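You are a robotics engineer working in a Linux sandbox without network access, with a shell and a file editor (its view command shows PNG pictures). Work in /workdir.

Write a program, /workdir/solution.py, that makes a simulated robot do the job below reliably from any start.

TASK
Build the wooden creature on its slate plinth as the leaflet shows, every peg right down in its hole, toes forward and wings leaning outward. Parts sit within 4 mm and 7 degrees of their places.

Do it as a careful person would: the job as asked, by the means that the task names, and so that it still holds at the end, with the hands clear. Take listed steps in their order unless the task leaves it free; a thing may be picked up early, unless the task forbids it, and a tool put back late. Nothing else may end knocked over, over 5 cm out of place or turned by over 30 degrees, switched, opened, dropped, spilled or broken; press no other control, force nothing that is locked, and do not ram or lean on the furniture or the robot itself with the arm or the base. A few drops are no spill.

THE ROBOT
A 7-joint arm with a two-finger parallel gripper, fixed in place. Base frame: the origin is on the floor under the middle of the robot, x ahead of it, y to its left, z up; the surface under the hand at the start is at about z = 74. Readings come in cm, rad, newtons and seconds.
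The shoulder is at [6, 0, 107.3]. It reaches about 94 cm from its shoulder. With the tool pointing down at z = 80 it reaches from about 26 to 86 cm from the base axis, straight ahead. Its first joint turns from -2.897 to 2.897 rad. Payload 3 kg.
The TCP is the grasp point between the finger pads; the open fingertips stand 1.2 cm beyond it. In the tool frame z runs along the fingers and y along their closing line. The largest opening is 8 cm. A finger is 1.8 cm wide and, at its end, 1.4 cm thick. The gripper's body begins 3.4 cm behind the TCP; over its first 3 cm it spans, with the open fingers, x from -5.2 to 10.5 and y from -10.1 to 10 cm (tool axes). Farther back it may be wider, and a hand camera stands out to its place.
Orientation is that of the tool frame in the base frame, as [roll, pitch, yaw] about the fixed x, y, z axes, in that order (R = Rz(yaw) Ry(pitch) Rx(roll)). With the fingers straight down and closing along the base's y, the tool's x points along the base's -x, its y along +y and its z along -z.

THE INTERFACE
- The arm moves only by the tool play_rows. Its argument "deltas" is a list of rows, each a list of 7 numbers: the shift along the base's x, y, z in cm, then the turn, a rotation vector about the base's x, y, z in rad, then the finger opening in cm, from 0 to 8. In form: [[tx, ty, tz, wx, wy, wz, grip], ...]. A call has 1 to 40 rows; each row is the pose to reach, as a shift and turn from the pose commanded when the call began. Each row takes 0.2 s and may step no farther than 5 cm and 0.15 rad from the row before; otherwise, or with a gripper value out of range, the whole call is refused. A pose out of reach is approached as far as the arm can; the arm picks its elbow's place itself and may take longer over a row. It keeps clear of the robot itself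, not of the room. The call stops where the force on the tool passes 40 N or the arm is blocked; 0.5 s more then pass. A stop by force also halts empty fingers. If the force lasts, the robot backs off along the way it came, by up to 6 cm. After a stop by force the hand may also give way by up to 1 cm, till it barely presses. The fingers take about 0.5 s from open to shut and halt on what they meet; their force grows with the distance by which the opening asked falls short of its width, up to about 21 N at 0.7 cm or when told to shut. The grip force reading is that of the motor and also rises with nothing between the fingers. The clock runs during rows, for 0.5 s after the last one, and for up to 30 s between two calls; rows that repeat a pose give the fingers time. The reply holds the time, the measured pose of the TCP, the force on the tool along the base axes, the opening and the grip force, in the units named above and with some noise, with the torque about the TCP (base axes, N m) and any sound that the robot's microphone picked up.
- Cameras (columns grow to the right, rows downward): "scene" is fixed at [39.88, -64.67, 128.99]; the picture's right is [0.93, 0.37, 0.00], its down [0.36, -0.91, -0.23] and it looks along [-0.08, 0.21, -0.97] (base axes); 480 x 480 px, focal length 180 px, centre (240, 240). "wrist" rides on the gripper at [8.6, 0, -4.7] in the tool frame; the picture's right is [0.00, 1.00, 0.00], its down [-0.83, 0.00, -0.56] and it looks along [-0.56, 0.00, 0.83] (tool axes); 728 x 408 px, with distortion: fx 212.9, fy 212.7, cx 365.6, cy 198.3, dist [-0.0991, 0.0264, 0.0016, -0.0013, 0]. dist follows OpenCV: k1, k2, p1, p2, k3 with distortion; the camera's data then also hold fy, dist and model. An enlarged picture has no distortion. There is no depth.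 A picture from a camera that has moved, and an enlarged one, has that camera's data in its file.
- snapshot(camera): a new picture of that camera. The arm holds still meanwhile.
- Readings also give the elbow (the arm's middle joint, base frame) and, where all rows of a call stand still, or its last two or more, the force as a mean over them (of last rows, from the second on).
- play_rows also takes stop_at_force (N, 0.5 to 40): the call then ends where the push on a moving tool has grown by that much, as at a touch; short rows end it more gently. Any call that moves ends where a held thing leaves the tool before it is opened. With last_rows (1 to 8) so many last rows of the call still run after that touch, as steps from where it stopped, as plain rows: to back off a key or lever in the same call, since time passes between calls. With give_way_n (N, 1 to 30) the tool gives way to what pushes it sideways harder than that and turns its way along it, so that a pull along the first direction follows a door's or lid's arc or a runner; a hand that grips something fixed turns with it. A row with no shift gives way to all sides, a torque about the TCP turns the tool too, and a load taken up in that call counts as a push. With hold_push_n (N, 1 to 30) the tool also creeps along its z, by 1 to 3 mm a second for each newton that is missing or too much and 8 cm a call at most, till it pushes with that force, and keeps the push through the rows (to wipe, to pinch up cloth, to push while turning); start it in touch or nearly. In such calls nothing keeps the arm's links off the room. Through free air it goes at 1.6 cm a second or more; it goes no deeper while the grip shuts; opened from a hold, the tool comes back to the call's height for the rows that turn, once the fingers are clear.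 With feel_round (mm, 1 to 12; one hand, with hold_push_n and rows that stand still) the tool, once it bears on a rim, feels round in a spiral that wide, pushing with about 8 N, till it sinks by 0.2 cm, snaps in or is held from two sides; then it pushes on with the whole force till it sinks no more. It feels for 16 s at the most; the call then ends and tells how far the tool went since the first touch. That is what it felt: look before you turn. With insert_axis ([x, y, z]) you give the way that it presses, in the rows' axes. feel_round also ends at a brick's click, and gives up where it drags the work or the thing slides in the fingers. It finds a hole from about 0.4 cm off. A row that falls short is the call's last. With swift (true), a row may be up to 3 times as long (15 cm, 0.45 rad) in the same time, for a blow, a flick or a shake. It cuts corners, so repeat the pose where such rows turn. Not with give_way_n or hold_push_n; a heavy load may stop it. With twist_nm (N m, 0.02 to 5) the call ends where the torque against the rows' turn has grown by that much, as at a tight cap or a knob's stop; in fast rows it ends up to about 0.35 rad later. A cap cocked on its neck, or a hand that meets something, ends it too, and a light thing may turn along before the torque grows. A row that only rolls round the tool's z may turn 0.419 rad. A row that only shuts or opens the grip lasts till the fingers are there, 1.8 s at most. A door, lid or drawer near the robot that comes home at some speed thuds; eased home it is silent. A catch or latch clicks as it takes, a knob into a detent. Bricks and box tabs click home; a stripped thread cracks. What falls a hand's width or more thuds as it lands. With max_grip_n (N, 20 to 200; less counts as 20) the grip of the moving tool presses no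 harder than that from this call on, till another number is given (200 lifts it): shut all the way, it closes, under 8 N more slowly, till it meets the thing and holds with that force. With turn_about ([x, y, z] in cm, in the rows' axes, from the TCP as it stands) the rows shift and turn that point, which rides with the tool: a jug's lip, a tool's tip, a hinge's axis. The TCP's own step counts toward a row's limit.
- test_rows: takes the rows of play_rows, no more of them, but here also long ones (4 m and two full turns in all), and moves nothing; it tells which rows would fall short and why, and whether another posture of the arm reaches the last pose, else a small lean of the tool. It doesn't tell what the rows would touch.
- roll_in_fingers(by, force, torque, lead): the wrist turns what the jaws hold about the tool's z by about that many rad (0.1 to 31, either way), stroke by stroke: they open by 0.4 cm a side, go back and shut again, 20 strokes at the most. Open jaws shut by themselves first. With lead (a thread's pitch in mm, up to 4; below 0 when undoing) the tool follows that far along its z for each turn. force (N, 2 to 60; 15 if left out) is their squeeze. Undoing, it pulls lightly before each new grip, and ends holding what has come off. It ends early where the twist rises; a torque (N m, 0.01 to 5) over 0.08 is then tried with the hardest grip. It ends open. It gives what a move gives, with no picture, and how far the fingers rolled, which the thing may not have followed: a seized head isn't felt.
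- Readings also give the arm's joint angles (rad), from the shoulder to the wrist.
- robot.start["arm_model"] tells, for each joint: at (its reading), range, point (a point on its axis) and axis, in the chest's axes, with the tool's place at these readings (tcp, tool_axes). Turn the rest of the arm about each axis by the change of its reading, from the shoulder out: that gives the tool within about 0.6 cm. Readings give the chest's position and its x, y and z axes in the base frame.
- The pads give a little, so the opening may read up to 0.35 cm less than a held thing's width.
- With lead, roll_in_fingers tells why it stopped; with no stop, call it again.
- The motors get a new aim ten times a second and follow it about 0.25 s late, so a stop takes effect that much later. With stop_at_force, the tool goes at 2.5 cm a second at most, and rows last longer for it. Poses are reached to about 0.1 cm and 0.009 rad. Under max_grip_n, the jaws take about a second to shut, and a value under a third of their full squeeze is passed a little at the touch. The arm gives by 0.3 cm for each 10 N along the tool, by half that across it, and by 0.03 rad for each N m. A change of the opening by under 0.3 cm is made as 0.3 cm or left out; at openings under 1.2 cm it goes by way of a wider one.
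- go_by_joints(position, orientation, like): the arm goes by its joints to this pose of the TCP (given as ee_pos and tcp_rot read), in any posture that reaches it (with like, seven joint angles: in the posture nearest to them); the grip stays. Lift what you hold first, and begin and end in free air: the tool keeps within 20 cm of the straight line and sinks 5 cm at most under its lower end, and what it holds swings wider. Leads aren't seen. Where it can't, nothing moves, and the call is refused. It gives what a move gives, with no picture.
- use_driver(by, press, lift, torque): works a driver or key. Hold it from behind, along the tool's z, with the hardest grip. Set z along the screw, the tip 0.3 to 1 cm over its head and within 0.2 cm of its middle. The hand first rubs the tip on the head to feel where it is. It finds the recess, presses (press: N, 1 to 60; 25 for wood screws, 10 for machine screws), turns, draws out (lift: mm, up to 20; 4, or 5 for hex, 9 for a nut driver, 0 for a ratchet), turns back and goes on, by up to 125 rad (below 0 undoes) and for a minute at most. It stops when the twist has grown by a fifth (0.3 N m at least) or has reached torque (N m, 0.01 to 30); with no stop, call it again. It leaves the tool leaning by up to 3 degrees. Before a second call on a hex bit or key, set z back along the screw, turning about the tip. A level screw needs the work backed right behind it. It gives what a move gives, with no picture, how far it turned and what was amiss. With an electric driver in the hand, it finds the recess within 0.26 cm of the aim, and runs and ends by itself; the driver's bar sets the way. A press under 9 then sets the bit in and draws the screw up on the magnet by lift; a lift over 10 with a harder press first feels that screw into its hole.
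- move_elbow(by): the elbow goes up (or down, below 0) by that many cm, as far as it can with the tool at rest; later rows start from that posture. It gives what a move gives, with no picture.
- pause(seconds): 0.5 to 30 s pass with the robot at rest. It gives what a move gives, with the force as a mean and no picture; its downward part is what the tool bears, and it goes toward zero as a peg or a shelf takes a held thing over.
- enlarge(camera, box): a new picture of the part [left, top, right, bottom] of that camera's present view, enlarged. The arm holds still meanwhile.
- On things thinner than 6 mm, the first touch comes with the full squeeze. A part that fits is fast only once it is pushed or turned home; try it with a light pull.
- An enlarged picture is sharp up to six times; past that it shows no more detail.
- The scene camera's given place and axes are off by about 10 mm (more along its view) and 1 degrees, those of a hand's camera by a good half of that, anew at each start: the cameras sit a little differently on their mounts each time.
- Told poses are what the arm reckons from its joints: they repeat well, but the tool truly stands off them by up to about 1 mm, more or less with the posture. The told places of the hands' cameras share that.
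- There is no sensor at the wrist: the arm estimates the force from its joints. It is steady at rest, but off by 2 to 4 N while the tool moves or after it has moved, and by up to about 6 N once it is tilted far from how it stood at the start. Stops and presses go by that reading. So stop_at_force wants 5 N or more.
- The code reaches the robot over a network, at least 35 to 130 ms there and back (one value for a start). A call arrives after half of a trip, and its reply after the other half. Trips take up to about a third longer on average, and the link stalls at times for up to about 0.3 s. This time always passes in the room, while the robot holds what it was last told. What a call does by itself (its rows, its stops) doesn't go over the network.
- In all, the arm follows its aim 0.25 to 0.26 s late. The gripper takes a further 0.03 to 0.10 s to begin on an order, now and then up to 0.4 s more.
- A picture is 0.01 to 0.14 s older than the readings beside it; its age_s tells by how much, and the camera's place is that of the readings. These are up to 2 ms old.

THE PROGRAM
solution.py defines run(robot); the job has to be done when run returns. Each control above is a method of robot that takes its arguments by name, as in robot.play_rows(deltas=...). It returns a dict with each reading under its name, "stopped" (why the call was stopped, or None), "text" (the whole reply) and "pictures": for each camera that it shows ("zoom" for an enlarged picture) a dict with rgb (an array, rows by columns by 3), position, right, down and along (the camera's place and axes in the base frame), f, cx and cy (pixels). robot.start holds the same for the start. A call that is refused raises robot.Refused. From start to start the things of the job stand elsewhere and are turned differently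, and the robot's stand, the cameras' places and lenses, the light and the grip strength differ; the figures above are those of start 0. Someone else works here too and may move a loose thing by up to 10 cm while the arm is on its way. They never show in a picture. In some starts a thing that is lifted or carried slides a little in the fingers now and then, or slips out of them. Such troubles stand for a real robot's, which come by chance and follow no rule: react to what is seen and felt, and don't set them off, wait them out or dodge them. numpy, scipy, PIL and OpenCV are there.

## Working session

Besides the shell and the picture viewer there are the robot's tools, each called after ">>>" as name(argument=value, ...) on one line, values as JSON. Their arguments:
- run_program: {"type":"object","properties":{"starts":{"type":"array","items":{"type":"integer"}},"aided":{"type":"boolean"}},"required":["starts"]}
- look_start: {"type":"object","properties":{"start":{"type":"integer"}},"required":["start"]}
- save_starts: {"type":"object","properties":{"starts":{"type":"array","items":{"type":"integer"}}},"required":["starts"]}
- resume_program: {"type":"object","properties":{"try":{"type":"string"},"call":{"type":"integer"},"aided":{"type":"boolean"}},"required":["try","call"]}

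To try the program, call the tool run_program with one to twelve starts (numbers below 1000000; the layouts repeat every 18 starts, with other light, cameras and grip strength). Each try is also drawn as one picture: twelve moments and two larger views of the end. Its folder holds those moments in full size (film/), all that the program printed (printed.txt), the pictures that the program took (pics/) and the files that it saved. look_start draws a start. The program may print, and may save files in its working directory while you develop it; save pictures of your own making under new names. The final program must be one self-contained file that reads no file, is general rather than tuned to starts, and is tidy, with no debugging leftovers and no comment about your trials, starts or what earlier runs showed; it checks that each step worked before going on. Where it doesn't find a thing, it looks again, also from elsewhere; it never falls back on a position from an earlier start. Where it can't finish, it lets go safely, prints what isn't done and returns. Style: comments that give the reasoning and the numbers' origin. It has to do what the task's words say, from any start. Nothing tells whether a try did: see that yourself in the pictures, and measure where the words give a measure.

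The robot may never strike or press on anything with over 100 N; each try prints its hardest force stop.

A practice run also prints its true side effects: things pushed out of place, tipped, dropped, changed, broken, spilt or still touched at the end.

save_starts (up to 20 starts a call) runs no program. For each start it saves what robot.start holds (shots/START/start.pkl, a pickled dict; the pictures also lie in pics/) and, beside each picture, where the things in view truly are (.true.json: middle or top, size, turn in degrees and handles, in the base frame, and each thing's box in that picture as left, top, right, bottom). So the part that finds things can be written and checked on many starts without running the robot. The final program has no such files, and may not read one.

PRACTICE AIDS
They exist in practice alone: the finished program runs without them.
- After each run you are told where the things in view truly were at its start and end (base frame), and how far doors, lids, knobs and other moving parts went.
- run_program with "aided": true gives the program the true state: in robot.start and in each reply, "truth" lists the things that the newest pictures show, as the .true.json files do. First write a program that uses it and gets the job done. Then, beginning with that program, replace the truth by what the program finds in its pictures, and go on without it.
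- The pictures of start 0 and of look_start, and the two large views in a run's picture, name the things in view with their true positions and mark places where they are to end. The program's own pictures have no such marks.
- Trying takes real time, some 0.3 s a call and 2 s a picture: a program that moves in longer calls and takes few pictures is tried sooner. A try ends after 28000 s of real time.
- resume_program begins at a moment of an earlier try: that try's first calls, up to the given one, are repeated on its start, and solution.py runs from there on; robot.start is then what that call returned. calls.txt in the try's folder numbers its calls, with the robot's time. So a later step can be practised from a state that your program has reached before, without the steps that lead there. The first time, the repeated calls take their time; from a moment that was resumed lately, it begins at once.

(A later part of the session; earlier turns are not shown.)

```bash
cd /workdir && cat dev/src/40_planning.py
```

```text
# ---------------------------------------------------------------------------- room to move

class Heights:
    """How high things stand on and around the board, widened by several margins.

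    The hand always comes from above, so all that is under a thing's top counts as taken.
    """
    CELL, LOW, SIZE = 0.125, np.array([-70.0, -55.0]), np.array([1120, 880])
    MARGINS = np.array([0.1, 0.25, 0.5, 0.9, 1.5, 2.2])
    ARM_MARGINS = np.array([0.5, 1.5, 3.0])
    RISES = np.array([0.05, 0.07, 0.35, 0.63, 1.05, 1.54])      # heights are better known than places

    def __init__(self, board, things, under=None):
        self.board, self.into = board, inverse(board)
        if under is None:
            self.layers = np.zeros((len(self.MARGINS), *self.SIZE), np.float32)
            self.layers += (TABLE - MAT + self.RISES)[:, None, None]
        else:
            self.layers = under.layers.copy()
        for thing in things:
            for (corners, _), planes in zip(thing.shape.pieces, thing.shape.planes):
                T = self.into @ thing.T
                self._add(carry(T, corners), planes @ inverse(T))

    def plus(self, things):
        return Heights(self.board, things, self)

    def _add(self, corners, planes):
        low, high = (np.clip((v - self.LOW) / self.CELL, 0, self.SIZE).astype(int)
                     for v in (corners.min(0)[:2] - 2.5, corners.max(0)[:2] + 2.5))
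        if np.any(high <= low):
            return
        x, y = (self.LOW[i] + (np.arange(low[i], high[i]) + 0.5) * self.CELL for i in (0, 1))
        top, bottom = np.full((len(x), len(y)), corners[:, 2].max()), -np.inf
        for a, b, c, d in planes:
            z = -(a * x[:, None] + b * y + d - 0.01) / (c if abs(c) > 1e-4 else 1e-4)
            top, bottom = (np.minimum(top, z), bottom) if c > -1e-4 else (top, np.maximum(bottom, z))
        top = np.where((top > bottom) & (top > corners[:, 2].min()), top, -99).astype(np.float32)
        for layer, margin, rise in zip(self.layers, self.MARGINS, self.RISES):
            disc = cv2.getStructuringElement(cv2.MORPH_ELLIPSE, (2 * round(margin / self.CELL) + 1,) * 2)
            patch = layer[low[0]:high[0], low[1]:high[1]]
            np.maximum(patch, cv2.dilate(top, disc) + rise, out=patch)

    def _cells(self, local):
        i, j = (np.clip((local[..., k] - float(self.LOW[k])) / self.CELL, 0, int(self.SIZE[k]) - 1).astype(np.int32)
                for k in (0, 1))
        return i * int(self.SIZE[1]) + j

    def top(self, points, layer=0):
        """The height of what stands at these places, or within that layer's margin of them."""
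        cells = self._cells(carry(self.into, points))
        return self.layers[layer].ravel()[cells] - self.RISES[layer] + self.board[2, 3]

    def room(self, poses, points):
        """For each pose, the widest margin that all the points keep; 0 if they keep none."""
        if len(poses) > 1000:       # a few at a time, to spare memory
            return np.concatenate([self.room(poses[k:k + 1000], points) for k in range(0, len(poses), 1000)])
        poses, points = np.float32(self.into @ np.asarray(poses)), np.float32(points)
        kept = np.full(len(poses), len(self.MARGINS))
        for some in (points[::12], points):     # a few points rule out most poses, and fast
            free = np.flatnonzero(kept)
            local = poses[free, :3, :3] @ some.T + poses[free, :3, 3:]
            cells, z = self._cells(np.moveaxis(local, 1, -1)), local[:, 2]
            for k, layer in enumerate(self.layers):
                clear = (z > layer.ravel()[cells]).all(1) & (kept[free] > k)
                kept[free[~clear]] = k
                free, cells, z = free[clear], cells[clear], z[clear]
        return np.r_[0, self.MARGINS][kept]

    def balls(self):
        """On a 1 cm grid, how low the middle of one of the arm's balls may come, for each of ARM_MARGINS."""
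        tops = self.layers[0].reshape(self.SIZE[0] // 8, 8, -1, 8).max((1, 3))
        lows = []
        for radius in Kinematics.BALL + self.ARM_MARGINS:
            x, y = np.mgrid[-int(radius):int(radius) + 1, -int(radius):int(radius) + 1]
            squared = radius ** 2 - x ** 2 - y ** 2
            lows.append(grey_dilation(tops, footprint=squared > 0, structure=np.sqrt(np.abs(squared))))
        return np.array(lows)

    def arm_room(self, centres):
        """For each posture, how many of the margins all of its balls keep."""
        local = carry(self.into, centres)
        i, j = np.moveaxis(np.clip((local[..., :2] - self.LOW).astype(int), 0, self.SIZE // 8 - 1), -1, 0)
        return (local[..., 2] > self.balls[:, i, j]).all(-1).sum(0)

    def finger_room(self, poses, opening):
        room = np.full(len(poses), np.inf)
        for side in finger_poses(0):
            fingers, free = poses @ side, room > 0
            fingers[:, :3, 3] += fingers[:, :3, 1] * np.reshape(opening, (-1, 1)) / 2
            room[free] = np.minimum(room[free], self.room(fingers[free], FINGER.skin(0.4)))
        return room

    def gripper_room(self, poses, opening):
        """The hand's body is sampled coarsely, so 0.4 cm of its margin do not count."""
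        poses = np.asarray(poses)
        room = self.finger_room(poses, opening)
        room[room > 0] = np.clip(self.room(poses[room > 0], HAND.skin(1.2)) - 0.4, 0, room[room > 0])
        return room


class Kinematics:
    """The arm's model, to tell beforehand how well it reaches a pose."""
    SHOULDER = np.array([6.0, 0.0, 107.3])
    BALL = 5.3                  # the links are covered with balls of this radius
    # The forearm's balls, back from the wrist and to the left: it bends round the wrist on that side.
    FOREARM = np.array([(38, 0), (32, 0), (26, 0), (21, 0.5), (16, 1.5), (16, 4.5), (11, 3), (11, 6), (5.5, 4.5),
                        (5.5, 7.5), (0, -1), (0, 4.5), (0, 8.5)])

    def __init__(self, start):
        model, axes, chest = start["arm_model"], np.array(start["chest axes"]).T, np.array(start["chest position"])
        self.at, (self.low, self.high) = np.array(model["at"]), np.array(model["range"]).T.copy()
        self.low[3] = 0.45      # here the elbow is stretched; beyond, it would bend the other way
        self.points, self.axes = np.array(model["point"]) @ axes.T + chest, unit(np.array(model["axis"]) @ axes.T)
        self.tool = pose(axes @ model["tcp"] + chest,
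                         Rotation.from_matrix(axes @ np.array(model["tool_axes"]).T).as_matrix())
        self.cross = np.array([np.cross(np.eye(3), axis) for axis in self.axes])
        _, _, (points,), (axes,) = self.forward(np.array([(0, 0.5, 0, 1.7, 0, 0.9, 0)]))
        self.back, self.left = np.sign(axes[4] @ (points[3] - points[4])), np.sign(axes[5] @ EY)

    def forward(self, q):
        """For many postures: the tool's place and axes, and the joints' points and axes."""
        R, t, points, axes = np.tile(np.eye(3), (len(q), 1, 1)), np.zeros((len(q), 3)), [], []
        for point, axis, K, angle in zip(self.points, self.axes, self.cross, (q - self.at).T[..., None, None]):
            points.append(R @ point + t)
            axes.append(R @ axis)
            R = R @ (np.eye(3) + np.sin(angle) * K + (1 - np.cos(angle)) * (K @ K))
            t = points[-1] - R @ point
        return R @ self.tool[:3, 3] + t, R @ self.tool[:3, :3], np.stack(points, 1), np.stack(axes, 1)

    def solve(self, poses, q, steps, elbow_up=False):
        """Goes from the postures q by the least joint motion, as the robot does; also tells which got there."""
        for step in range(steps + 1):
            p, R, points, axes = self.forward(q)
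            turns = turn_vector(poses[:, :3, :3] @ R.transpose(0, 2, 1))
            error = np.c_[(poses[:, :3, 3] - p) / 30, turns][..., None]     # 30 cm count as much as a radian
            if step == steps or not elbow_up and np.abs(error).max() < 1e-3:
                break
            J = np.concatenate([np.cross(axes, p[:, None] - points) / 30, axes], 2).transpose(0, 2, 1)
            ease = np.zeros((len(q), 7, 1))
            if elbow_up and step < steps - 3:
                ease[:, :3, 0] = 0.1 * np.cross(axes[:, :3], points[:, 3:4] - points[:, :3])[..., 2]
            JT = J.transpose(0, 2, 1)
            inverted = JT @ np.linalg.inv(J @ JT + 1e-4 * np.eye(6))
            move = (inverted @ error + np.clip(ease - inverted @ (J @ ease), -0.2, 0.2))[..., 0]
            move *= 0.5 / np.maximum(np.abs(move).max(1), 0.5)[:, None]
            q = np.clip(q + move, self.low + 0.08, self.high - 0.08)
        return q, np.linalg.norm(error[..., 0], axis=1) < 0.005

    def strain(self, q, heights):
        """How near postures come to the joints' limits and the links to things; infinite where they would touch."""
        p, R, points, axes = self.forward(q)
        forearm = points[:, None, 4] + (self.FOREARM * (self.back, self.left)) @ axes[:, 4:6]
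        wrist = p[:, None] - np.array([[17], [21], [25]]) * R[:, None, :, 2]
        near = np.array([np.inf, 1.5, 0.4, 0])[heights.arm_room(np.concatenate([forearm, wrist], 1))]
        tight = np.maximum(0, 0.5 - np.minimum(q - self.low, self.high - q))
        stretched = np.maximum(0, 1.15 - q[:, 3])           # from here on, less than 4 cm of reach are left
        return near + 6 * (tight ** 2).sum(1) + 3 * stretched ** 2 + 0.12 * q[:, 4] ** 2

    def reach(self, poses, heights):
        """The easiest posture with the elbow up for each pose, out of three ways to set the wrist, and its strain."""
        poses, wrists = np.asarray(poses), np.array([(0, 0.9), (1.5, 0.9), (-1.5, 0.9)])
        many, (twist, bend) = np.repeat(poses, len(wrists), 0), np.tile(wrists, (len(poses), 1)).T
        azimuth = np.arctan2(many[:, 1, 3], many[:, 0, 3] - self.SHOULDER[0])
        q = np.tile([0, 0.5, 0, 1.7, 0, 0, (self.low[6] + self.high[6]) / 2], (len(many), 1))
        q[:, 0], q[:, 4], q[:, 5] = azimuth, twist, bend
        _, R, _, axes = self.forward(q)
        q[:, 6] += (turn_vector(many[:, :3, :3] @ R.transpose(0, 2, 1)) * axes[:, 6]).sum(1).clip(-2.6, 2.6)
        q, there = self.solve(many, q, 20, elbow_up=True)
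        strain = np.where(there, self.strain(q, heights), np.inf).reshape(len(poses), -1)
        return q.reshape(len(poses), -1, 7)[np.arange(len(poses)), strain.argmin(1)], strain.min(1)


# ---------------------------------------------------------------------------- grasps

GAP = 0.3                       # each finger passes a part by at least this much


def spare(shape, into):
    """How far above its place a part in a rough grasp may have to be let go. A crest slides down into its hole."""
    return 0.2 if not into else 1.2 if shape in (RED_CREST, ORANGE_CREST) else 0.0


class Grasps:
    """Ways to hold a part: the tool's poses in the part's frame, with widths and costs.

    Firm grasps square the part up between the pads; the others will do to shift it, but not to build it in.
    Grasps of the same way differ by a small shift only.
    """

    def __init__(self, found, firm):
        self.poses, self.widths, self.costs, ways = map(np.array, zip(*found))
        self.ways, self.firm = np.unique(ways, axis=0, return_inverse=True)[1].ravel(), firm
        self.dev_pinches = ways[:, 0]  # DEV


def pad_places(skin, width):
    """Places of the pads about a pinch, with how poor their hold is there. The skin is in the tool's frame."""
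    _, y, z = skin.T
    out = np.abs(y) - width / 2
    faces = [skin[(out > -0.09) & (side * y > 0)] for side in (1, -1)]
    proud, wide, high = skin[out > 0.07], skin[out > GAP - 0.1], skin[z < -2.9 + 0.3]
    for dx, dz in itertools.product((0, 0.25, -0.25, 0.5, -0.5, 0.75, -0.75), (0, -0.35, -0.6, -0.75, -0.9, -1.05)):
        def under_pad(points, margin, back=PAD_Z[0]):
            return ((np.abs(points[:, 0] - dx) < PAD_X + margin) & (points[:, 2] - dz < PAD_Z[1] + margin)
                    & (points[:, 2] - dz > back - margin))
        rise, aside = dz - high[:, 2], high[:, 0] - dx
        # The part keeps 0.5 cm from the palm, the box on one side of it, and the camera and its bracket on the other.
        headroom = np.array([np.inf, 3.8, 2.9, 5.5, 4.3])[np.digitize(aside, (-5.7, -2.5, 2.5, 6.6))]
        if under_pad(proud, 0.08).any() or under_pad(wide, 0.08, -9).any() or np.any(rise > headroom):
            continue
        # The pads' corners count less: there the hold depends on how well the part was located.
        area = min(under_pad(f, 0).sum() + under_pad(f, -0.2).sum() for f in faces) * 0.12 ** 2 / 2
        if area > 0.15:
            yield (dx, 0, dz), 0.55 / (area + 0.1) + 0.3 * np.hypot(dx, dz + 0.35)


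@functools.lru_cache(maxsize=None)
def firm_grasps(shape):
    """The pads on each of the part's pinches, coming from all round."""
    skin, found = shape.skin(0.12), []
    for pinch, (centre, line, cost) in enumerate(shape.pinches):
        across = (skin - centre) @ line
        near = np.linalg.norm(np.cross(skin - centre, line), axis=1) < 0.35
        low, high = across[near].min(), across[near].max()
        centre, width = centre + line * (low + high) / 2, high - low
        first = unit(np.cross(line, np.cross(line, EZ if abs(line[2]) < 0.9 else EY)))
        # A push on the peg tries to turn the part about the closing line, which only friction resists.
        cost += 0.3 * abs(np.cross(centre, EZ) @ line)
        for step, side in itertools.product(range(48), (1, -1)):
            approach = turn(line * step * np.pi / 24) @ first
            T = pose(centre, np.c_[np.cross(side * line, approach), side * line, approach])
            # A wing that the camera sees edge-on, or a leg end-on, can't be measured in the fingers.
            sight = unit(carry(T, EYE) - centre)
            blind = ((shape in WINGS) * ramp(-abs(sight @ shape.pinches[0][1]), -0.45, -0.2)
                     + (shape in (FRONT_LEG, HIND_LEG)) * 2 * ramp(sight[2], 0.965, 0.995))
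            found += [(T @ pose(shift), width, cost + poor + blind, (pinch, step, side))
                      for shift, poor in pad_places(carry(inverse(T), skin), width)]
    return Grasps(found, True)


def holding_places(skin, cell=0.1):
    """Tries the pads all over a part, whose skin is given in the tool's axes; gives places, widths and costs.

    They hold where the two spots that they touch lie opposite, the part does not taper much there,
    and it lies well within the pads: with less than 0.35 cm of overlap, they ride up over its edge.
    """
    low = skin[:, ::2].min(0) - 1.3
    cells = np.round((skin[:, ::2] - low) / cell).astype(int)
    size, pad = cells.max(0) + 14, np.ones((19, 18))        # rows run along the tool's x, columns along its z
    flat, touches, spots, taper, bulge, shallow = np.ravel_multi_index(cells.T, size), [], [], 0, 0, False
    for y in (skin[:, 1], -skin[:, 1]):
        relief = np.full(size.prod(), y.min() - 1)
        np.maximum.at(relief, flat, y)
        relief = np.float32(relief.reshape(size))
        touch = cv2.dilate(relief, pad, anchor=(5, 9))
        weight = np.exp((y - y.max()) / 0.05)
        total, x, z = (cv2.sepFilter2D(np.bincount(flat, weight * v, size.prod()).reshape(size), -1, pad[0], pad[:, 0],
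                                       anchor=(5, 9), borderType=cv2.BORDER_CONSTANT)
                       for v in (1, skin[:, 0], skin[:, 2]))
        touches.append(touch)
        spots.append(np.stack([x, z]) / (total + 1e-300))
        # How the touch changes if the pad is 0.3 cm off, and what the pad has to pass on its way in.
        taper = np.maximum(taper, cv2.morphologyEx(touch, cv2.MORPH_GRADIENT, np.ones((7, 5))))
        bulge = np.maximum(bulge, np.maximum.accumulate(touch, 1) - touch)
        shallow = shallow | np.array([touch - cv2.dilate(relief, pad[2:-2, :-short], anchor=(5, 7)) > 0.2
                                      for short in (4, 5, 7)])
    width = sum(touches)
    skew = np.linalg.norm(spots[0] - spots[1], axis=0) / np.maximum(width, 0.1)
    good = (width > 0.5) & (width < 8 - 2 * GAP) & (taper < 0.35) & (skew < 0.35) & (bulge < 0.1) & ~shallow[0]
    i, j = np.nonzero(good[:, :round((1.3 + 2.9) / cell)])  # any deeper, and the part would meet the palm
    places = np.c_[low[0] + i * cell, (touches[0] - touches[1])[i, j] / 2, low[1] + j * cell]
    flaws = 4 * taper[i, j] + 3 * skew[i, j] + 0.4 * shallow[1:, i, j].sum(0)
    return places, width[i, j], 0.8 + flaws + 2 * np.maximum(flaws - 1, 0)      # friction makes up for small flaws


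@functools.lru_cache(maxsize=6)
def rough_holds(shape, down):
    """For each attitude of the hand, its holding places on a part that lies with this way down, in the part's frame."""
    skin, holds = shape.skin(0.1) - shape.centre_of_mass, []
    for yaw, roll, pitch in itertools.product(
            np.arange(24) * np.pi / 24, np.arange(-3, 4) * 0.17, np.arange(-4, 5) * 0.2):
        R = turn_onto(-EZ, down) @ turn(yaw * EZ) @ turn(roll * EX) @ turn(pitch * EY + np.pi * EY)
        places, widths, costs = holding_places(skin @ R)
        some = np.round(places[:, 0] / 0.1) % 2 == 0        # across the fingers, every other one will do
        holds.append((R, places[some], widths[some], costs[some] + 0.1 * np.abs(places[some, 0])))
    return holds


def rough_grasps(thing, heights):
    """Ways to lift a part out of a tight place: for each attitude of the hand, the best few that the fingers fit."""
    shape, found = thing.shape, []
    for way, (R, places, widths, costs) in enumerate(rough_holds(shape, tuple(-thing.T[2, :3].round(2)))):
        tools = np.tile(pose(R=R), (len(places), 1, 1))
        tools[:, :3, 3] = shape.centre_of_mass + places @ R.T
        room = heights.finger_room(thing.T @ tools, widths + 2 * GAP)
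        order = np.argsort(costs + 0.1 / np.maximum(room, 0.01))
        order = order[room[order] > 0]
        cells = np.floor(places[:, ::2] / shape.radius * (4, 9))        # one for each of these is enough
        for k in order[np.unique(cells[order], axis=0, return_index=True)[1]]:
            found += [(tools[k] @ flip, widths[k], costs[k], (-1, way, side, int(places[k, 0] // 2)))
                      for side, flip in enumerate(finger_poses(0))]
    return Grasps(found, False) if found else None


def settled(shape, T, heights):
    """The pose of a part once it has dropped flat, if nothing props it up."""
    under = heights.top(carry(T, shape.skin(0.4)))
    if np.mean(under > under.min() + 0.1) > 0.02:
        return T
    down = T[:3, :3] @ min(shape.rests, key=lambda down: T[2, :3] @ down)
    T = turned_about(T, turn_onto(down, -EZ), carry(T, shape.centre_of_mass))
    return shifted(T, (under.min() - carry(T, shape.corners)[:, 2].min()) * EZ)


def pushed(thing, point, way, tip, heights):
    """A finger pushes a part at this point without slipping; gives the way gone and the pose, every 0.5 cm up to 5 cm.

    By the usual model of slow pushing, it turns the more, the farther the push passes its centre.
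    The push ends where the part is held back, or drops off an edge to below the height of the finger's tip.
    """
    shape, T, skin = thing.shape, thing.T, thing.shape.skin(0.4)
    spread = np.mean(np.sum(((skin - shape.centre_of_mass) @ T[:2, :3].T) ** 2, 1))

    def sunk(T):
        points = carry(T, skin)
        return np.sum(heights.top(points) > points[:, 2] + 0.3)

    for gone in np.arange(1, 11) / 2:
        lever = (point - carry(T, shape.centre_of_mass)) * (1, 1, 0)
        spin = 0.5 * np.cross(lever, way) / (spread + lever @ lever)
        steps = (shifted(turned_about(T, turn(share * spin), point), 0.5 * way) for share in (1, 0.5, 0))
        T = next((step for step in steps if sunk(step) <= sunk(thing.T)), None)     # held back, it turns less
        point = point + 0.5 * way
        if T is None:
            return
        dropped = settled(shape, T, heights)
        yield gone, dropped
        points = carry(dropped, skin)
        if not np.any((np.linalg.norm((points - point)[:, :2], axis=1) < 1) & (points[:, 2] > tip + 0.4)):
            return


class Station:
    """A pose of a part, where it is or is to be, with the cost of each grasp there."""

    def __init__(self, shape, T, heights, kinematics, into=None, grasps=None, before=0.0, most=None):
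        """into is the thing that takes the part's peg here.

        Given what the grasps have cost before, only so many of the most promising are worked out.
        """
        grasps = grasps or firm_grasps(shape)
        self.T, self.into, self.grasps = T, into, grasps
        # A horn is round, so it can be taken, and set in, turned any way about its axis.
        spins = [pose(R=turn(EZ * a)) for a in np.arange(24 if shape is HORN and grasps.firm else 1) * np.pi / 12]
        tools = np.stack([T @ spin @ grasps.poses for spin in spins])
        tilt = np.arccos(np.clip(-tools[..., 2, 2], -1, 1))
        roll = np.abs(tools[..., 2, 1])
        costs = np.where((tilt < 1.6) & (roll < 0.55) & np.isfinite(before), 0.6 * tilt ** 2 + 2 * roll ** 2, np.inf)
        costs[costs + before > np.sort(costs + before, None)[:most][-1]] = np.inf
        spin, grasp = np.nonzero(np.isfinite(costs))
        room = np.full(len(grasp), np.inf)
        for back in (0, 1.5, 4):
            free = room > 0
            backed = tools[spin[free], grasp[free]] @ pose((0, 0, -back))
            room[free] = np.minimum(room[free], heights.gripper_room(backed, grasps.widths[grasp[free]] + 2 * GAP))
        costs[spin, grasp] += np.where(room > 0, 0.1 / np.maximum(room, 0.01), np.inf)
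        spin, grasp = np.nonzero(np.isfinite(costs))
        if len(grasp):
            # Grasps of one way are reached alike, but for the arm's last centimetres. The farthest stands for them all.
            far = np.linalg.norm(tools[spin, grasp, :3, 3] - Kinematics.SHOULDER, axis=1)
            spin, grasp, band = (values[np.argsort(-far)] for values in (spin, grasp, np.maximum(far, 80) // 0.4))
            _, first, same = np.unique(np.c_[spin, grasps.ways[grasp], band],
                                       axis=0, return_index=True, return_inverse=True)
            lowest = tools[spin[first], grasp[first]].copy()
            lowest[:, 2, 3] -= 0.3
            q, strain = kinematics.reach(lowest, heights)
            # The hand has to get there and away again, with the part and without it.
            away = lowest @ pose((0, 0, -4))
            away[:, 2, 3] += 2
            q, there = kinematics.solve(away, q, 6)
            costs[spin, grasp] += ((strain + np.where(there, kinematics.strain(q, heights), np.inf)) / 2)[same.ravel()]
        self.tools, self.costs = tools[costs.argmin(0), np.arange(costs.shape[1])], costs.min(0)


class Move:
    """The cheapest grasp that suits two stations. The cost takes in the move itself, and what is to follow."""

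    def __init__(self, here, there, onward=0.0):
        grasps = here.grasps
        costs = 2.5 + grasps.costs + here.costs + there.costs + onward
        k = costs.argmin()
        self.cost, self.width, self.firm, self.into = costs[k], grasps.widths[k], grasps.firm, there.into
        self.risk = grasps.costs[k] + here.costs[k] if np.isfinite(self.cost) else np.inf       # of the taking alone
        self.on_part = inverse(here.T) @ here.tools[k]
        self.goal = there.tools[k] @ inverse(self.on_part)
        self.dev = f"{self.cost:.1f} p{grasps.dev_pinches[k]} w{self.width:.1f} g{grasps.costs[k]:.1f} t{np.degrees(np.arccos(-here.tools[k][2, 2].clip(-1, 1))):.0f}/{np.degrees(np.arccos(-there.tools[k][2, 2].clip(-1, 1))):.0f} c{here.costs[k]:.1f}/{there.costs[k]:.1f} {there.into.shape.name if there.into else 'table'}"  # DEV


def cheapest(moves):
    return min(moves, key=lambda move: move.cost)


def costs_onward(stops, goal):
    """For each stop, the cost of the way from it to the goal, by up to two other stops."""
    rest = {stop: Move(stop, goal).cost for stop in stops}
    for _ in range(2):
        rest = {stop: min([rest[stop]] + [Move(stop, on, rest[on]).cost for on in stops if rest[on] < rest[stop]])
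                for stop in stops}
    return rest
```

```bash
cd /workdir && cat dev/src/70_routes.py dev/src/80_handling.py
```

```text
# ---------------------------------------------------------------------------- how a part gets to its seat

# A shove with one finger: the tool's start, end and opening, then the part's pose and the cost of taking it there.
Stroke = collections.namedtuple("Stroke", "cost start end opening T ease")


class Router:
    """Plans the moves of parts for the workshop as it stands."""

    def __init__(self, shop):
        self.shop, self.kinematics = shop, shop.arm.kinematics
        self.failed = []        # shapes, the grasps on them that have not worked, and whether the fingers got there

    def start(self, thing, heights, grasps=None):
        """The part where it is. A grasp costs more for each one like it that has failed."""
        here = Station(thing.shape, thing.T, heights, self.kinematics, grasps=grasps)
        for shape, on_part, touched in self.failed:
            if shape is thing.shape:
                off = inverse(thing.T @ on_part) @ here.tools
                same_pinch = (np.linalg.norm(off[:, :3, 3], axis=1) < 1.2) & (np.abs(off[:, 1, 1]) > 0.96)
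                same_attitude = (off[:, 1, 1] > 0.96) & (off[:, 2, 2] > 0.96)
                here.costs += 0.7 * touched * same_pinch + 0.7 * same_attitude
        return here

    def rough_start(self, thing, heights):
        grasps = rough_grasps(thing, heights)
        return grasps and self.start(thing, heights, grasps)

    def ease(self, thing, heights):
        """The cost of the best grasp of any kind on a part where it is."""
        def least(here):
            return (here.costs + here.grasps.costs).min() if here else np.inf

        firm = least(self.start(thing, heights))
        return firm if firm < 2 else min(firm, least(self.rough_start(thing, heights)))

    def holders(self, thing, heights):
        """The part in each free holder of its kind, either way round."""
        shape, taken = thing.shape, [other.into for other in self.shop.parts if other is not thing]
        turns = {HORN: 1, RUFF: 1, FRONT_LEG: 4}.get(shape, 2)
        others = Heights(self.shop.board, [other for other in self.shop.parts if other is not thing])
        places = [(holder, holder.T @ pose(R=turn(2 * np.pi * k / turns * EZ))) for holder in self.shop.holders
                  if shape in holder.takes and holder not in taken for k in range(turns)]
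        return [Station(shape, T, heights, self.kinematics, holder) for holder, T in places
                if others.room([T], shape.skin(0.4))[0] >= 0.5]

    def free_spot(self, thing, heights):
        """A place on the bare table, in easy reach, with as much room around it as may be."""
        x, y = np.meshgrid(np.arange(-36, 37.0, 2), np.arange(-18, 30.0, 2))
        spots = carry(self.shop.board, np.c_[x.ravel(), y.ravel(), 0 * x.ravel()])
        floor, room = self.shop.floor(spots), np.zeros(len(spots))
        for radius in np.arange(1, 15.0):
            rim = spots[:, None] + circle(radius, 0, n=24)
            rise = heights.top(rim, 3) - floor[:, None]
            # Under the part the top has to be level; farther out, things may be as high as the hand's underside.
            free = np.abs(rise) < 0.2 if radius < thing.shape.radius + 1.5 else rise < 0.35 * radius - 1
            room += free.all(1) & (room == radius - 1)
        away = np.abs(np.linalg.norm(spots[:, :2] - Kinematics.SHOULDER[:2], axis=1) - 50)
        best = np.argmax(room - 0.02 * away ** 2 - 0.02 * np.linalg.norm(spots - thing.middle, axis=1)
                         - 99 * ((room < thing.shape.radius + 1) | (floor > MAT)))
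        return np.r_[spots[best, :2], floor[best]]

    def laid(self, shape, down, spot, height, heights):
        """The part with its centre of mass so high over a spot, turned each of eight ways that there is room for."""
        turns = [turn((radial(spot) + yaw) * EZ) @ turn_onto(down, -EZ) for yaw in np.arange(8) * np.pi / 4]
        poses = [pose(spot + height * EZ - R @ shape.centre_of_mass, R) for R in turns]
        room = heights.room([shifted(T, 0.45 * EZ) for T in poses], shape.skin(0.4))
        return [Station(shape, T, heights, self.kinematics) for T, kept in zip(poses, room) if kept >= 0.5]

    def table(self, thing, heights):
        """The part on a free spot in each of its steady poses, and a wing also on top of the empty holders.

        Up there the fingers get far enough down its thin edges to lean over, as they must to stand it up.
        """
        shape, spot, stations = thing.shape, self.free_spot(thing, heights), []
        downs = shape.rests[:shape.steady]
        if shape in (*WINGS, RED_CREST, ORANGE_CREST, TAIL):        # these can't be turned over
            downs = [min(downs, key=lambda down: thing.T[2, :3] @ down)]
        if shape in WINGS:
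            face = unit(EY - (LEAN if shape is LEFT_WING else -LEAN) * EZ) * np.sign(downs[0][1])
            for holder in self.shop.holders:
                if holder.takes[0] in (FRONT_LEG, HIND_LEG, NECK, TAIL):
                    stations += self.laid(shape, face, holder.T[:3, 3], 0.3, heights)
        for down in downs:
            stations += self.laid(shape, down, spot, ((shape.corners - shape.centre_of_mass) @ down).max(), heights)
        return stations

    def rough_move(self, shape, here, onward, heights, best):
        """The cheapest move by a rough grasp to one of the stops with these onward costs, or else the best so far."""
        for stop in sorted(onward, key=onward.get) if here else ():
            # The grasp's flaws tell again when a peg is set in.
            rest = onward[stop] + bool(stop.into) * (here.grasps.costs + 0.3)
            before = here.costs + here.grasps.costs
            before[2.5 + before + rest >= best.cost] = np.inf
            if np.isfinite(before).any():
                there = Station(shape, shifted(stop.T, spare(shape, stop.into) * EZ), heights, self.kinematics,
                                stop.into, here.grasps, before, None if stop.into else 400)
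                best = cheapest([best, Move(here, there, rest)])
        return best

    def plan(self, thing, goal, bearer, heights, now=None, holders=True):
        """The first move of the part's cheapest way to the goal.

        With now, the heights as they are, the part is taken early, to wait at a stop until things stand as in heights.
        """
        shape, stops = thing.shape, []
        here, there = self.start(thing, now or heights), Station(shape, goal, heights, self.kinematics, bearer)
        best, none = Move(here, there, np.inf if now else 0), Move(here, there, np.inf)
        # A move costs 3 at the very least, so stops are worth working out only if the way so far is dear.
        for worth_trying, more in ((6.5, self.holders), (9, self.table)):
            if best.cost <= worth_trying:
                return best
            stops += more(thing, heights)
            onward = costs_onward(stops, there)
            first = {stop: cost for stop, cost in onward.items() if holders or not stop.into}
            best = cheapest([best] + [Move(here, stop, cost) for stop, cost in first.items()])
        lying = [stop for stop in stops if not stop.into]
        if lying and not any(np.isfinite(onward[stop]) for stop in lying):      # only rough grasps lead on from there
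            grasps = rough_grasps(Thing(shape, lying[0].T), heights)
            upright = {stop: onward[stop] for stop in stops if stop.into}
            for stop in lying if grasps else ():
                laid = self.start(Thing(shape, stop.T), heights, grasps)
                first[stop] = self.rough_move(shape, laid, upright, heights, none).cost
        return self.rough_move(shape, self.rough_start(thing, now or heights), first, heights, best)

    def in_the_way_of(self, thing):
        """A loose part whose removal makes the part easier to take, or at least comes nearer to that."""
        shop = self.shop
        near = sorted((other for other in shop.parts if other is not thing and not other.seat
                       and np.linalg.norm(other.middle - thing.middle) < 20),
                      key=lambda o: np.linalg.norm(o.middle - thing.middle))

        def without(some):
            left = [t for t in (shop.plinth, *shop.parts) if t not in (thing, *some)]
            return self.ease(thing, shop.furniture.plus(left))

        now, gone = without([]), near
        best = without(gone)
        if not best < now - 1:
            return None
        for other in near[::-1]:        # put back those that do no harm
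            if without([t for t in gone if t is not other]) < min(best + 0.5, now - 1):
                gone = [t for t in gone if t is not other]
        return min(gone, key=lambda other: self.ease(other, shop.heights(without=other)), default=None)

    def finger_stands(self, thing):
        """Ways to stand a finger beside a part, the other one next to it or well away: poses, openings and its tips."""
        shop, skin, stands = self.shop, carry(thing.T, thing.shape.skin(0.4)), []
        grid = np.mgrid[-30:31, -30:31].reshape(2, -1).T * 0.3 + thing.middle[:2]
        grid = grid[np.abs(np.linalg.norm(grid[:, None] - skin[:, :2], axis=2).min(1) - 1.6) < 0.7]
        heights = shop.heights()
        for yaw, pitch, floor, (opening, aside) in itertools.product(
                np.arange(8) * np.pi / 4, (0, 0.3, -0.3, 0.55, -0.55), np.unique(shop.floor(skin)),
                ((0, 0), (8, 4.7), (8, -4.7))):
            R = turn((heading(shop.board) + yaw) * EZ) @ turn(pitch * EY) @ DOWN
            if R[:, 2] @ level(radial(thing.middle)) > -0.05:
                tips, tools = np.insert(grid, 2, floor + 0.15, 1), np.tile(pose(R=R), (len(grid), 1, 1))
                tools[:, :3, 3] = tips - R @ (0, aside, PAD_Z[1]) + PAD_X * abs(R[2, 0]) * EZ
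                stands += [(tools[k], opening, tips[k])
                           for k in np.flatnonzero(heights.gripper_room(tools, opening) > 0.1)]
        return stands

    def strokes(self, thing, around):
        """All the short, middling and long shoves that a finger can give a part, with a first guess at their costs."""
        stands, skin = self.finger_stands(thing), carry(thing.T, thing.shape.skin(0.4))
        if not stands:
            return
        tools, openings, tips = map(np.array, zip(*stands))
        places, place = np.unique(tips, axis=0, return_inverse=True)
        for way in map(level, np.arange(12) * np.pi / 6):
            ahead, aside, above = np.moveaxis((skin - places[:, None]) @ np.c_[way, np.cross(EZ, way), EZ], -1, 0)
            # The finger has to meet the part soon, with its middle, and well below the part's top.
            ahead[(ahead < 0) | (np.abs(aside) > 0.6) | (above < 0.25) | (above > 2)] = np.inf
            gaps, points = (ahead.min(1) - 0.8)[place.ravel()], skin[ahead.argmin(1)][place.ravel()]
            cells = np.c_[np.floor(points[:, :2] / 2), tips[:, 2]]
            for cell in np.unique(cells[gaps < 1.5], axis=0):
                some = np.flatnonzero((cells == cell).all(1) & (gaps < 1.5))
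                some = some[np.argsort(gaps[some])]
                course = list(pushed(thing, points[some].mean(0), way, tips[some[0], 2], around))
                for far, T in course:
                    ends = tools[some].copy()
                    ends[:, :3, 3] += np.outer(far + gaps[some], way)
                    free = around.gripper_room(ends, openings[some]) > 0
                    some, ends = some[free], ends[free]
                    if not len(some):
                        break
                    if far in (1.5, 3, course[-1][0]):
                        few = np.unique(ends[:, :3, 0].round(2), axis=0, return_index=True)[1]  # one of each attitude
                        costs = np.maximum(*(self.kinematics.reach(poses, around)[1]
                                             for poses in (tools[some[few]], ends[few]))) / 2
                        k, moved = few[costs.argmin()], carry(T, thing.shape.skin(0.4))
                        crowded = np.mean(around.top(moved, -1) > moved[:, 2].min() + 0.3)
                        # From about 80 cm on, the finger no longer gets behind the part to fetch it back.
                        away = np.linalg.norm(moved.mean(0)[:2] - Kinematics.SHOULDER[:2])
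                        yield Stroke(costs.min() + 3 * crowded + 0.1 * max(away - 70, 0) + 0.4 * max(away - 80, 0),
                                     tools[some[k]], ends[k], openings[some[k]], T, np.inf)

    def stroke(self, thing):
        """The shove that leaves a part easiest to take, or None."""
        around = self.shop.heights(without=thing)
        strokes = sorted((stroke for stroke in self.strokes(thing, around) if np.isfinite(stroke.cost)),
                         key=lambda s: s.cost)
        strokes = [stroke._replace(ease=min(self.ease(Thing(thing.shape, stroke.T), around), 10))
                   for stroke in strokes[:40]]
        self.dev_options = strokes  # DEV
        return min(strokes, key=lambda stroke: stroke.cost + stroke.ease, default=None)

    def first_of(self, seats, loose):
        """Of the open seats of a step, as (shape, goal, bearer), the number of the one to fill first, and its part."""
        parts = [thing for thing in loose if any(thing.shape is shape for shape, _, _ in seats)]
        if len(parts) == len(seats) == 1:
            return 0, parts[0]
        heights, starts = self.shop.heights(), {}
        for thing in parts:
            around = self.shop.heights(without=thing)
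            stops = self.holders(thing, around) if abs(thing.T[2, 2]) < 0.9 and thing.shape is not HORN else []
            starts[thing] = self.start(thing, around), stops, min(self.ease(thing, around), 10)

        def costs(seat, before):
            shape, goal, bearer = seat
            there = Station(shape, goal, heights.plus([Thing(*other[:2]) for other in before]), self.kinematics, bearer)
            by_table = 10 + 3 * min(there.costs.min(), 20)      # a rough guess, to tell the seats apart
            return {thing: min([Move(here, there).cost, by_table + ease]
                               + [Move(here, stop, rest).cost for stop, rest in costs_onward(stops, there).items()])
                    for thing, (here, stops, ease) in starts.items() if thing.shape is shape}

        options = []
        for k, seat in enumerate(seats):
            second = costs(seats[1 - k], [seat]) if len(seats) == 2 else {}
            options += [(cost + min([c for other, c in second.items() if other is not thing], default=0), k, thing)
                        for thing, cost in costs(seat, []).items()]
        return min(options, key=lambda option: option[0])[1:]


# ---------------------------------------------------------------------------- taking and setting parts

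def offset(T, goal):
    """How far a pose is from a goal, in the goal's axes: shift and turn."""
    D = inverse(goal) @ T
    return D[:3, 3], turn_vector(D[:3, :3])


def show(T, goal): return np.round(offset(T, goal)[0], 2).tolist(), np.round(offset(T, goal)[1], 3).tolist()  # DEV


class Hand:
    """One move of a part: taking it, measuring how it lies in the fingers, and setting it in or down."""

    def __init__(self, shop, thing, move):
        self.shop, self.arm, self.camera, self.thing, self.move = shop, shop.arm, shop.camera, thing, move
        self.shape, self.heights = thing.shape, shop.heights(without=thing)
        self.width, self.touched = move.width, False
        self.spare = 0.0 if move.firm else spare(self.shape, move.into)

    def holds(self):
        return self.arm.load and self.arm.opening > max(self.width - 0.5, self.width / 2)

    def widest(self, tool, width):
        """The widest useful opening for which there is room beside the part."""
        way = [tool @ pose((0, 0, -back)) for back in (0, 1, 2, 4)]
        narrowest = width + 2 * GAP
        room = min(self.heights.gripper_room(way, narrowest).min(), 0.25)
        return next((opening for opening in np.minimum(width + np.array([1.6, 1.2, 0.9]), 8)
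                     if self.heights.gripper_room(way, opening + 0.2).min() >= max(room, 0.05)), narrowest)

    def backed_off(self, tool, opening):
        """The pose along the fingers from which the hand is free to go straight up."""
        way = [tool @ pose((0, 0, -back)) for back in np.arange(1, 12.0)]
        clear = np.cumprod(self.heights.gripper_room(way, opening) > 0) > 0
        room = np.minimum(self.shop.heights().gripper_room(way, opening), 0.5) * clear
        return way[2 + room[2:].argmax()]

    def take(self, views):
        thing, arm, on_part = self.thing, self.arm, self.move.on_part
        tool = thing.T @ on_part
        opening = self.widest(tool, self.width)
        if not self.shop.heights().gripper_room([arm.T], opening)[0]:
            arm.go_up(self.shop.heights())
        arm.set_grip(opening)
        arm.travel(self.backed_off(tool, opening), self.shop.heights(), [tool])
        view, others = self.camera.shoot(thing.middle, self.shape.radius + 1), self.shop.things(without=thing)
        # Someone may have moved the part while the arm was on its way.
        seen, agree = fit(self.shape, thing.T, [view], others, (0.2, 0.1), (0.1, 0.1, 0.05, 0.02, 0.02, 0.03))
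        log("  before grasp", round(agree, 2), show(seen, thing.T))  # DEV
        if in_sight(view, self.shape, thing.T, others) and (agree < 0.4 or apart(seen, thing.T)[0] > 0.4):
            raise Trouble(f"the {self.shape.name} is no longer where it was")
        thing.T = self.shop.refit(thing, [*views, view], others, (0.1,))[1].T
        tool, self.touched = thing.T @ on_part, True
        if not (arm.move(tool @ pose((0, 0, -2)), 0.5, stop_at_force=7) and arm.move(tool, 0.3, stop_at_force=7)):
            # The fingertips may touch the table a little early.
            if apart(arm.T, tool)[0] > 0.2:
                raise Trouble(f"the fingers met something on their way to the {self.shape.name}")
        else:
            arm.settle(tool)
        log("  at grasp", show(arm.T, tool), arm.force)  # DEV
        held, before = inverse(arm.T) @ thing.T, arm.T
        arm.set_grip(0)
        log("  shut", arm.opening, round(self.width, 2), arm.force)  # DEV
        globals().get("GRASPS", []).append((len(globals().get("REC", self).__dict__.get("log", [])), self.shape.name, self.move.dev, held, arm.T, arm.opening, self.width))  # DEV
        if arm.stopped or thing.into and apart(arm.T, before)[0] > 0.3:     # as a rule, the tool gives by under 0.2 cm
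            raise Trouble(f"the hand was jolted as it closed on the {self.shape.name}")
        if not (-0.45 if self.move.firm else -0.3 * self.width) < arm.opening - self.width < 0.3:
            raise Trouble(f"the fingers did not close on the {self.shape.name} as they should")
        # The pads centre the part and square it up; along them it stays where it was.
        squared = inverse(on_part)
        squared[[0, 2], 3] += (held @ on_part)[[0, 2], 3]
        arm.load, self.width = Thing(self.shape, squared), arm.opening
        up, taken = thing.T[:3, 2] if thing.into else EZ, arm.T
        if not arm.move(shifted(taken, (self.shape.peg_length + 0.8) * up), 0.3, stop_at_force=12) and self.holds():
            arm.move(taken, 0.3, stop_at_force=25)      # pulling on would drag the board along
            self.let_go()
            raise Trouble(f"the {self.shape.name} did not come up freely")
        thing.into = None
        self.look()

    def look(self, centre=None, field=0.0):
        """Finds how the part lies in the fingers, and gives the picture.

        Held by broad faces, it can only shift along the pads and turn about the closing line.
        """
        arm, prior = self.arm, self.arm.T @ self.arm.load.T
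        if not self.holds():
            raise Trouble(f"the {self.shape.name} slipped out of the fingers")
        view = self.camera.shoot(carry(prior, self.shape.middle) if centre is None else centre,
                                 max(self.shape.radius + 1, field))
        others, self.thing.T = self.shop.things(without=self.thing), prior
        if not in_sight(view, self.shape, prior, others):
            log("  in hand: hidden")  # DEV
            return view
        askew = np.array([0, 1, 0, 1, 0, 1]) * (not self.move.firm or self.shape in WINGS and self.width > 1)
        T, agree = fit(self.shape, prior, [view], others, (0.25, 0.15, 0.1),
                       (0.1, 0.04, 0.1, 0.015, 0.025, 0.015) + 0.06 * askew, frame=arm.T)
        log("  in hand", round(agree, 2), show(T @ inverse(prior) @ arm.T, arm.T), arm.opening)  # DEV
        if agree < 0.9:
            # It may have slid. If so, that will have been mostly down or up, for weight and pushes act that way.
            closing = arm.T[:3, 1]
            aside = unit(np.cross(closing, -EZ))
            down = np.cross(aside, closing)
            frame = pose(arm.T[:3, 3], np.c_[aside, closing, down])
            starts = [shifted(turned_about(prior, turn(angle * closing), arm.T[:3, 3]), x * aside + z * down)
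                      for x, z, angle in ((0, 0.4, 0), (0, 0.9, 0), (0, -0.5, 0), (0.5, 0.2, 0), (-0.5, 0.2, 0),
                                          (0, 0.2, 0.2), (0, 0.2, -0.2))]
            if agree < 0.5:
                starts += [turned_about(prior, turn(angle * axis), arm.T[:3, 3])
                           for angle in (0.5, -0.5, 0.25, -0.25) for axis in arm.T[:3, :3].T]
            slid = [fit(self.shape, start, [view], others, (0.5, 0.25, 0.15, 0.1),
                        (0.25, 0.05, 0.8, 0.02, 0.1, 0.02) + 0.15 * askew, prior, frame) for start in starts]
            best = max(slid, key=lambda s: s[1])
            # Of many fits, one is a little better by chance, the more so if it is also turned.
            lead = 0.08 if best[1] > 0.86 else 0.16 if apart(best[0], T)[1] < 0.04 else 0.25
            log("  slid?", round(best[1], 2), show(best[0] @ inverse(prior) @ frame, frame), "TAKEN" * (best[1] > agree + lead))  # DEV
            if best[1] > agree + lead:
                T, agree = best
        if agree < 0.3:
            raise Trouble(f"the {self.shape.name} is not in the fingers as it should be")
        arm.load.T, self.thing.T = inverse(arm.T) @ T, T
        return view

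    def tool_for(self, T):
        return T @ inverse(self.arm.load.T)

    def aim(self, goal, bearer):
        """Sees the part and the hole in one picture, so that the camera's errors fall out; gives the goal anew."""
        view = self.look(carry(goal, (0, 0, 2)), 5)
        others = self.shop.things(without=bearer)
        if not in_sight(view, bearer.shape, bearer.T, others):
            log("  bearer: hidden")  # DEV
            return goal
        T, agree = fit(bearer.shape, bearer.T, [view], others, (0.25, 0.15, 0.1), (0.1, 0.1, 0.07, 0.005, 0.005, 0.01),
                       frame=self.move.goal)
        log("  bearer", round(agree, 2), show(T @ inverse(bearer.T) @ self.move.goal, self.move.goal))  # DEV
        if agree < 0.55:        # it may have been nudged; in its place, more of its edges agree
            found, more = max((fit(bearer.shape, shifted(bearer.T, 0.6 * level(azimuth)), [view], others,
                                   (0.5, 0.25, 0.15, 0.1), (0.5, 0.5, 0.02, 0.005, 0.005, 0.03), frame=self.move.goal)
                               for azimuth in np.arange(6) * np.pi / 3), key=lambda f: f[1])
            log("  nudged?", round(more, 2), show(found @ inverse(bearer.T) @ self.move.goal, self.move.goal))  # DEV
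            if more > max(0.6, agree + 0.25):
                change = found @ inverse(bearer.T)
                self.shop.displace(bearer, change)
                self.move.goal, self.heights = change @ self.move.goal, self.shop.heights(without=self.thing)
                return self.move.goal
        if agree < 0.3:
            raise Trouble(f"the {bearer.shape.name} is not where it was")
        return T @ inverse(bearer.T) @ self.move.goal

    def set_in(self):
        arm, depth, goal = self.arm, self.shape.peg_length - self.spare, self.move.goal
        up = goal[:3, 2]

        def height():
            return offset(arm.T @ arm.load.T, goal)[0][2]

        arm.travel(self.tool_for(shifted(goal, (depth + 0.8) * up)), self.heights, [self.tool_for(goal)])
        for spiral in (3, 5, 5, 9):
            goal = self.aim(goal, self.move.into)
            over = self.tool_for(shifted(goal, (depth + 0.3) * up))
            if arm.move(over, 0.3, stop_at_force=10):
                arm.settle(over, carry(arm.load.T, (0, 0, -self.shape.peg_length)))
                log("  over hole", show(arm.T @ arm.load.T, goal), arm.force)  # DEV
                # It takes some 6 N for a peg's chamfer to lead the arm aside.
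                arm.move(shifted(arm.T, -(height() + 0.05) * up), 0.1, stop_at_force=10)
            log("  down", show(arm.T @ arm.load.T, goal), arm.force, (arm.stopped or "")[:30])  # DEV
            if not self.holds():
                raise Trouble(f"the {self.shape.name} slipped out of the fingers")
            if 0.15 < height() < depth + 0.2:       # any higher, and it is not the peg's tip that has touched
                arm.play([arm.T] * 2, hold_push_n=8, feel_round=spiral, insert_axis=(-up).tolist())
                log("  felt", show(arm.T @ arm.load.T, goal), arm.force, (arm.stopped or "")[:300])  # DEV
            self.look()
            log("  seen", show(self.thing.T, goal))  # DEV
            shift = offset(self.thing.T, goal)[0]
            if shift[2] < 0.4 * depth and np.linalg.norm(shift[:2]) < 0.5:
                self.thing.T, self.thing.into = shifted(self.thing.T, -self.spare * up), self.move.into
                return self.let_go()
            arm.move(shifted(arm.T, max(0.6, depth + 0.8 - height()) * up), 0.3)
            arm.move(self.tool_for(shifted(goal, (depth + 0.8) * up)), 0.3, stop_at_force=10)
        raise Trouble(f"the {self.shape.name} does not go into its hole")

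    def set_down(self):
        arm, goal = self.arm, self.move.goal
        arm.travel(self.tool_for(shifted(goal, 1.5 * EZ)), self.heights, [self.tool_for(goal)])
        self.look()
        goal = shifted(goal, -self.spare * EZ)
        arm.move(self.tool_for(shifted(goal, 0.03 * EZ)), 0.15, stop_at_force=5)
        log("  laid", show(arm.T @ arm.load.T, goal), arm.force, (arm.stopped or "")[:30])  # DEV
        self.thing.T = goal
        self.let_go()

    def put_away(self, spot):
        """Lowers the part onto a free spot just as it is held."""
        arm = self.arm
        R = turn((radial(spot) - radial(arm.T[:3, 3])) * EZ) @ turn_onto(arm.T[:3, 2], -EZ) @ arm.T[:3, :3]
        drop = max(1.4, -carry(pose(R=R) @ arm.load.T, self.shape.corners)[:, 2].min())
        arm.travel(pose(spot + (drop + 3) * EZ, R), self.heights)
        arm.move(pose(spot + drop * EZ, R), 0.2, stop_at_force=5)
        self.thing.T = arm.T @ arm.load.T
        self.let_go()

    def let_go(self):
        arm = self.arm
        opening = self.widest(arm.T, arm.opening + 0.15)
        arm.load = None
        arm.set_grip(opening)
        log("  opened", arm.opening, arm.force)  # DEV
        arm.move(self.backed_off(arm.T, opening), 0.4, stop_at_force=10)
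```

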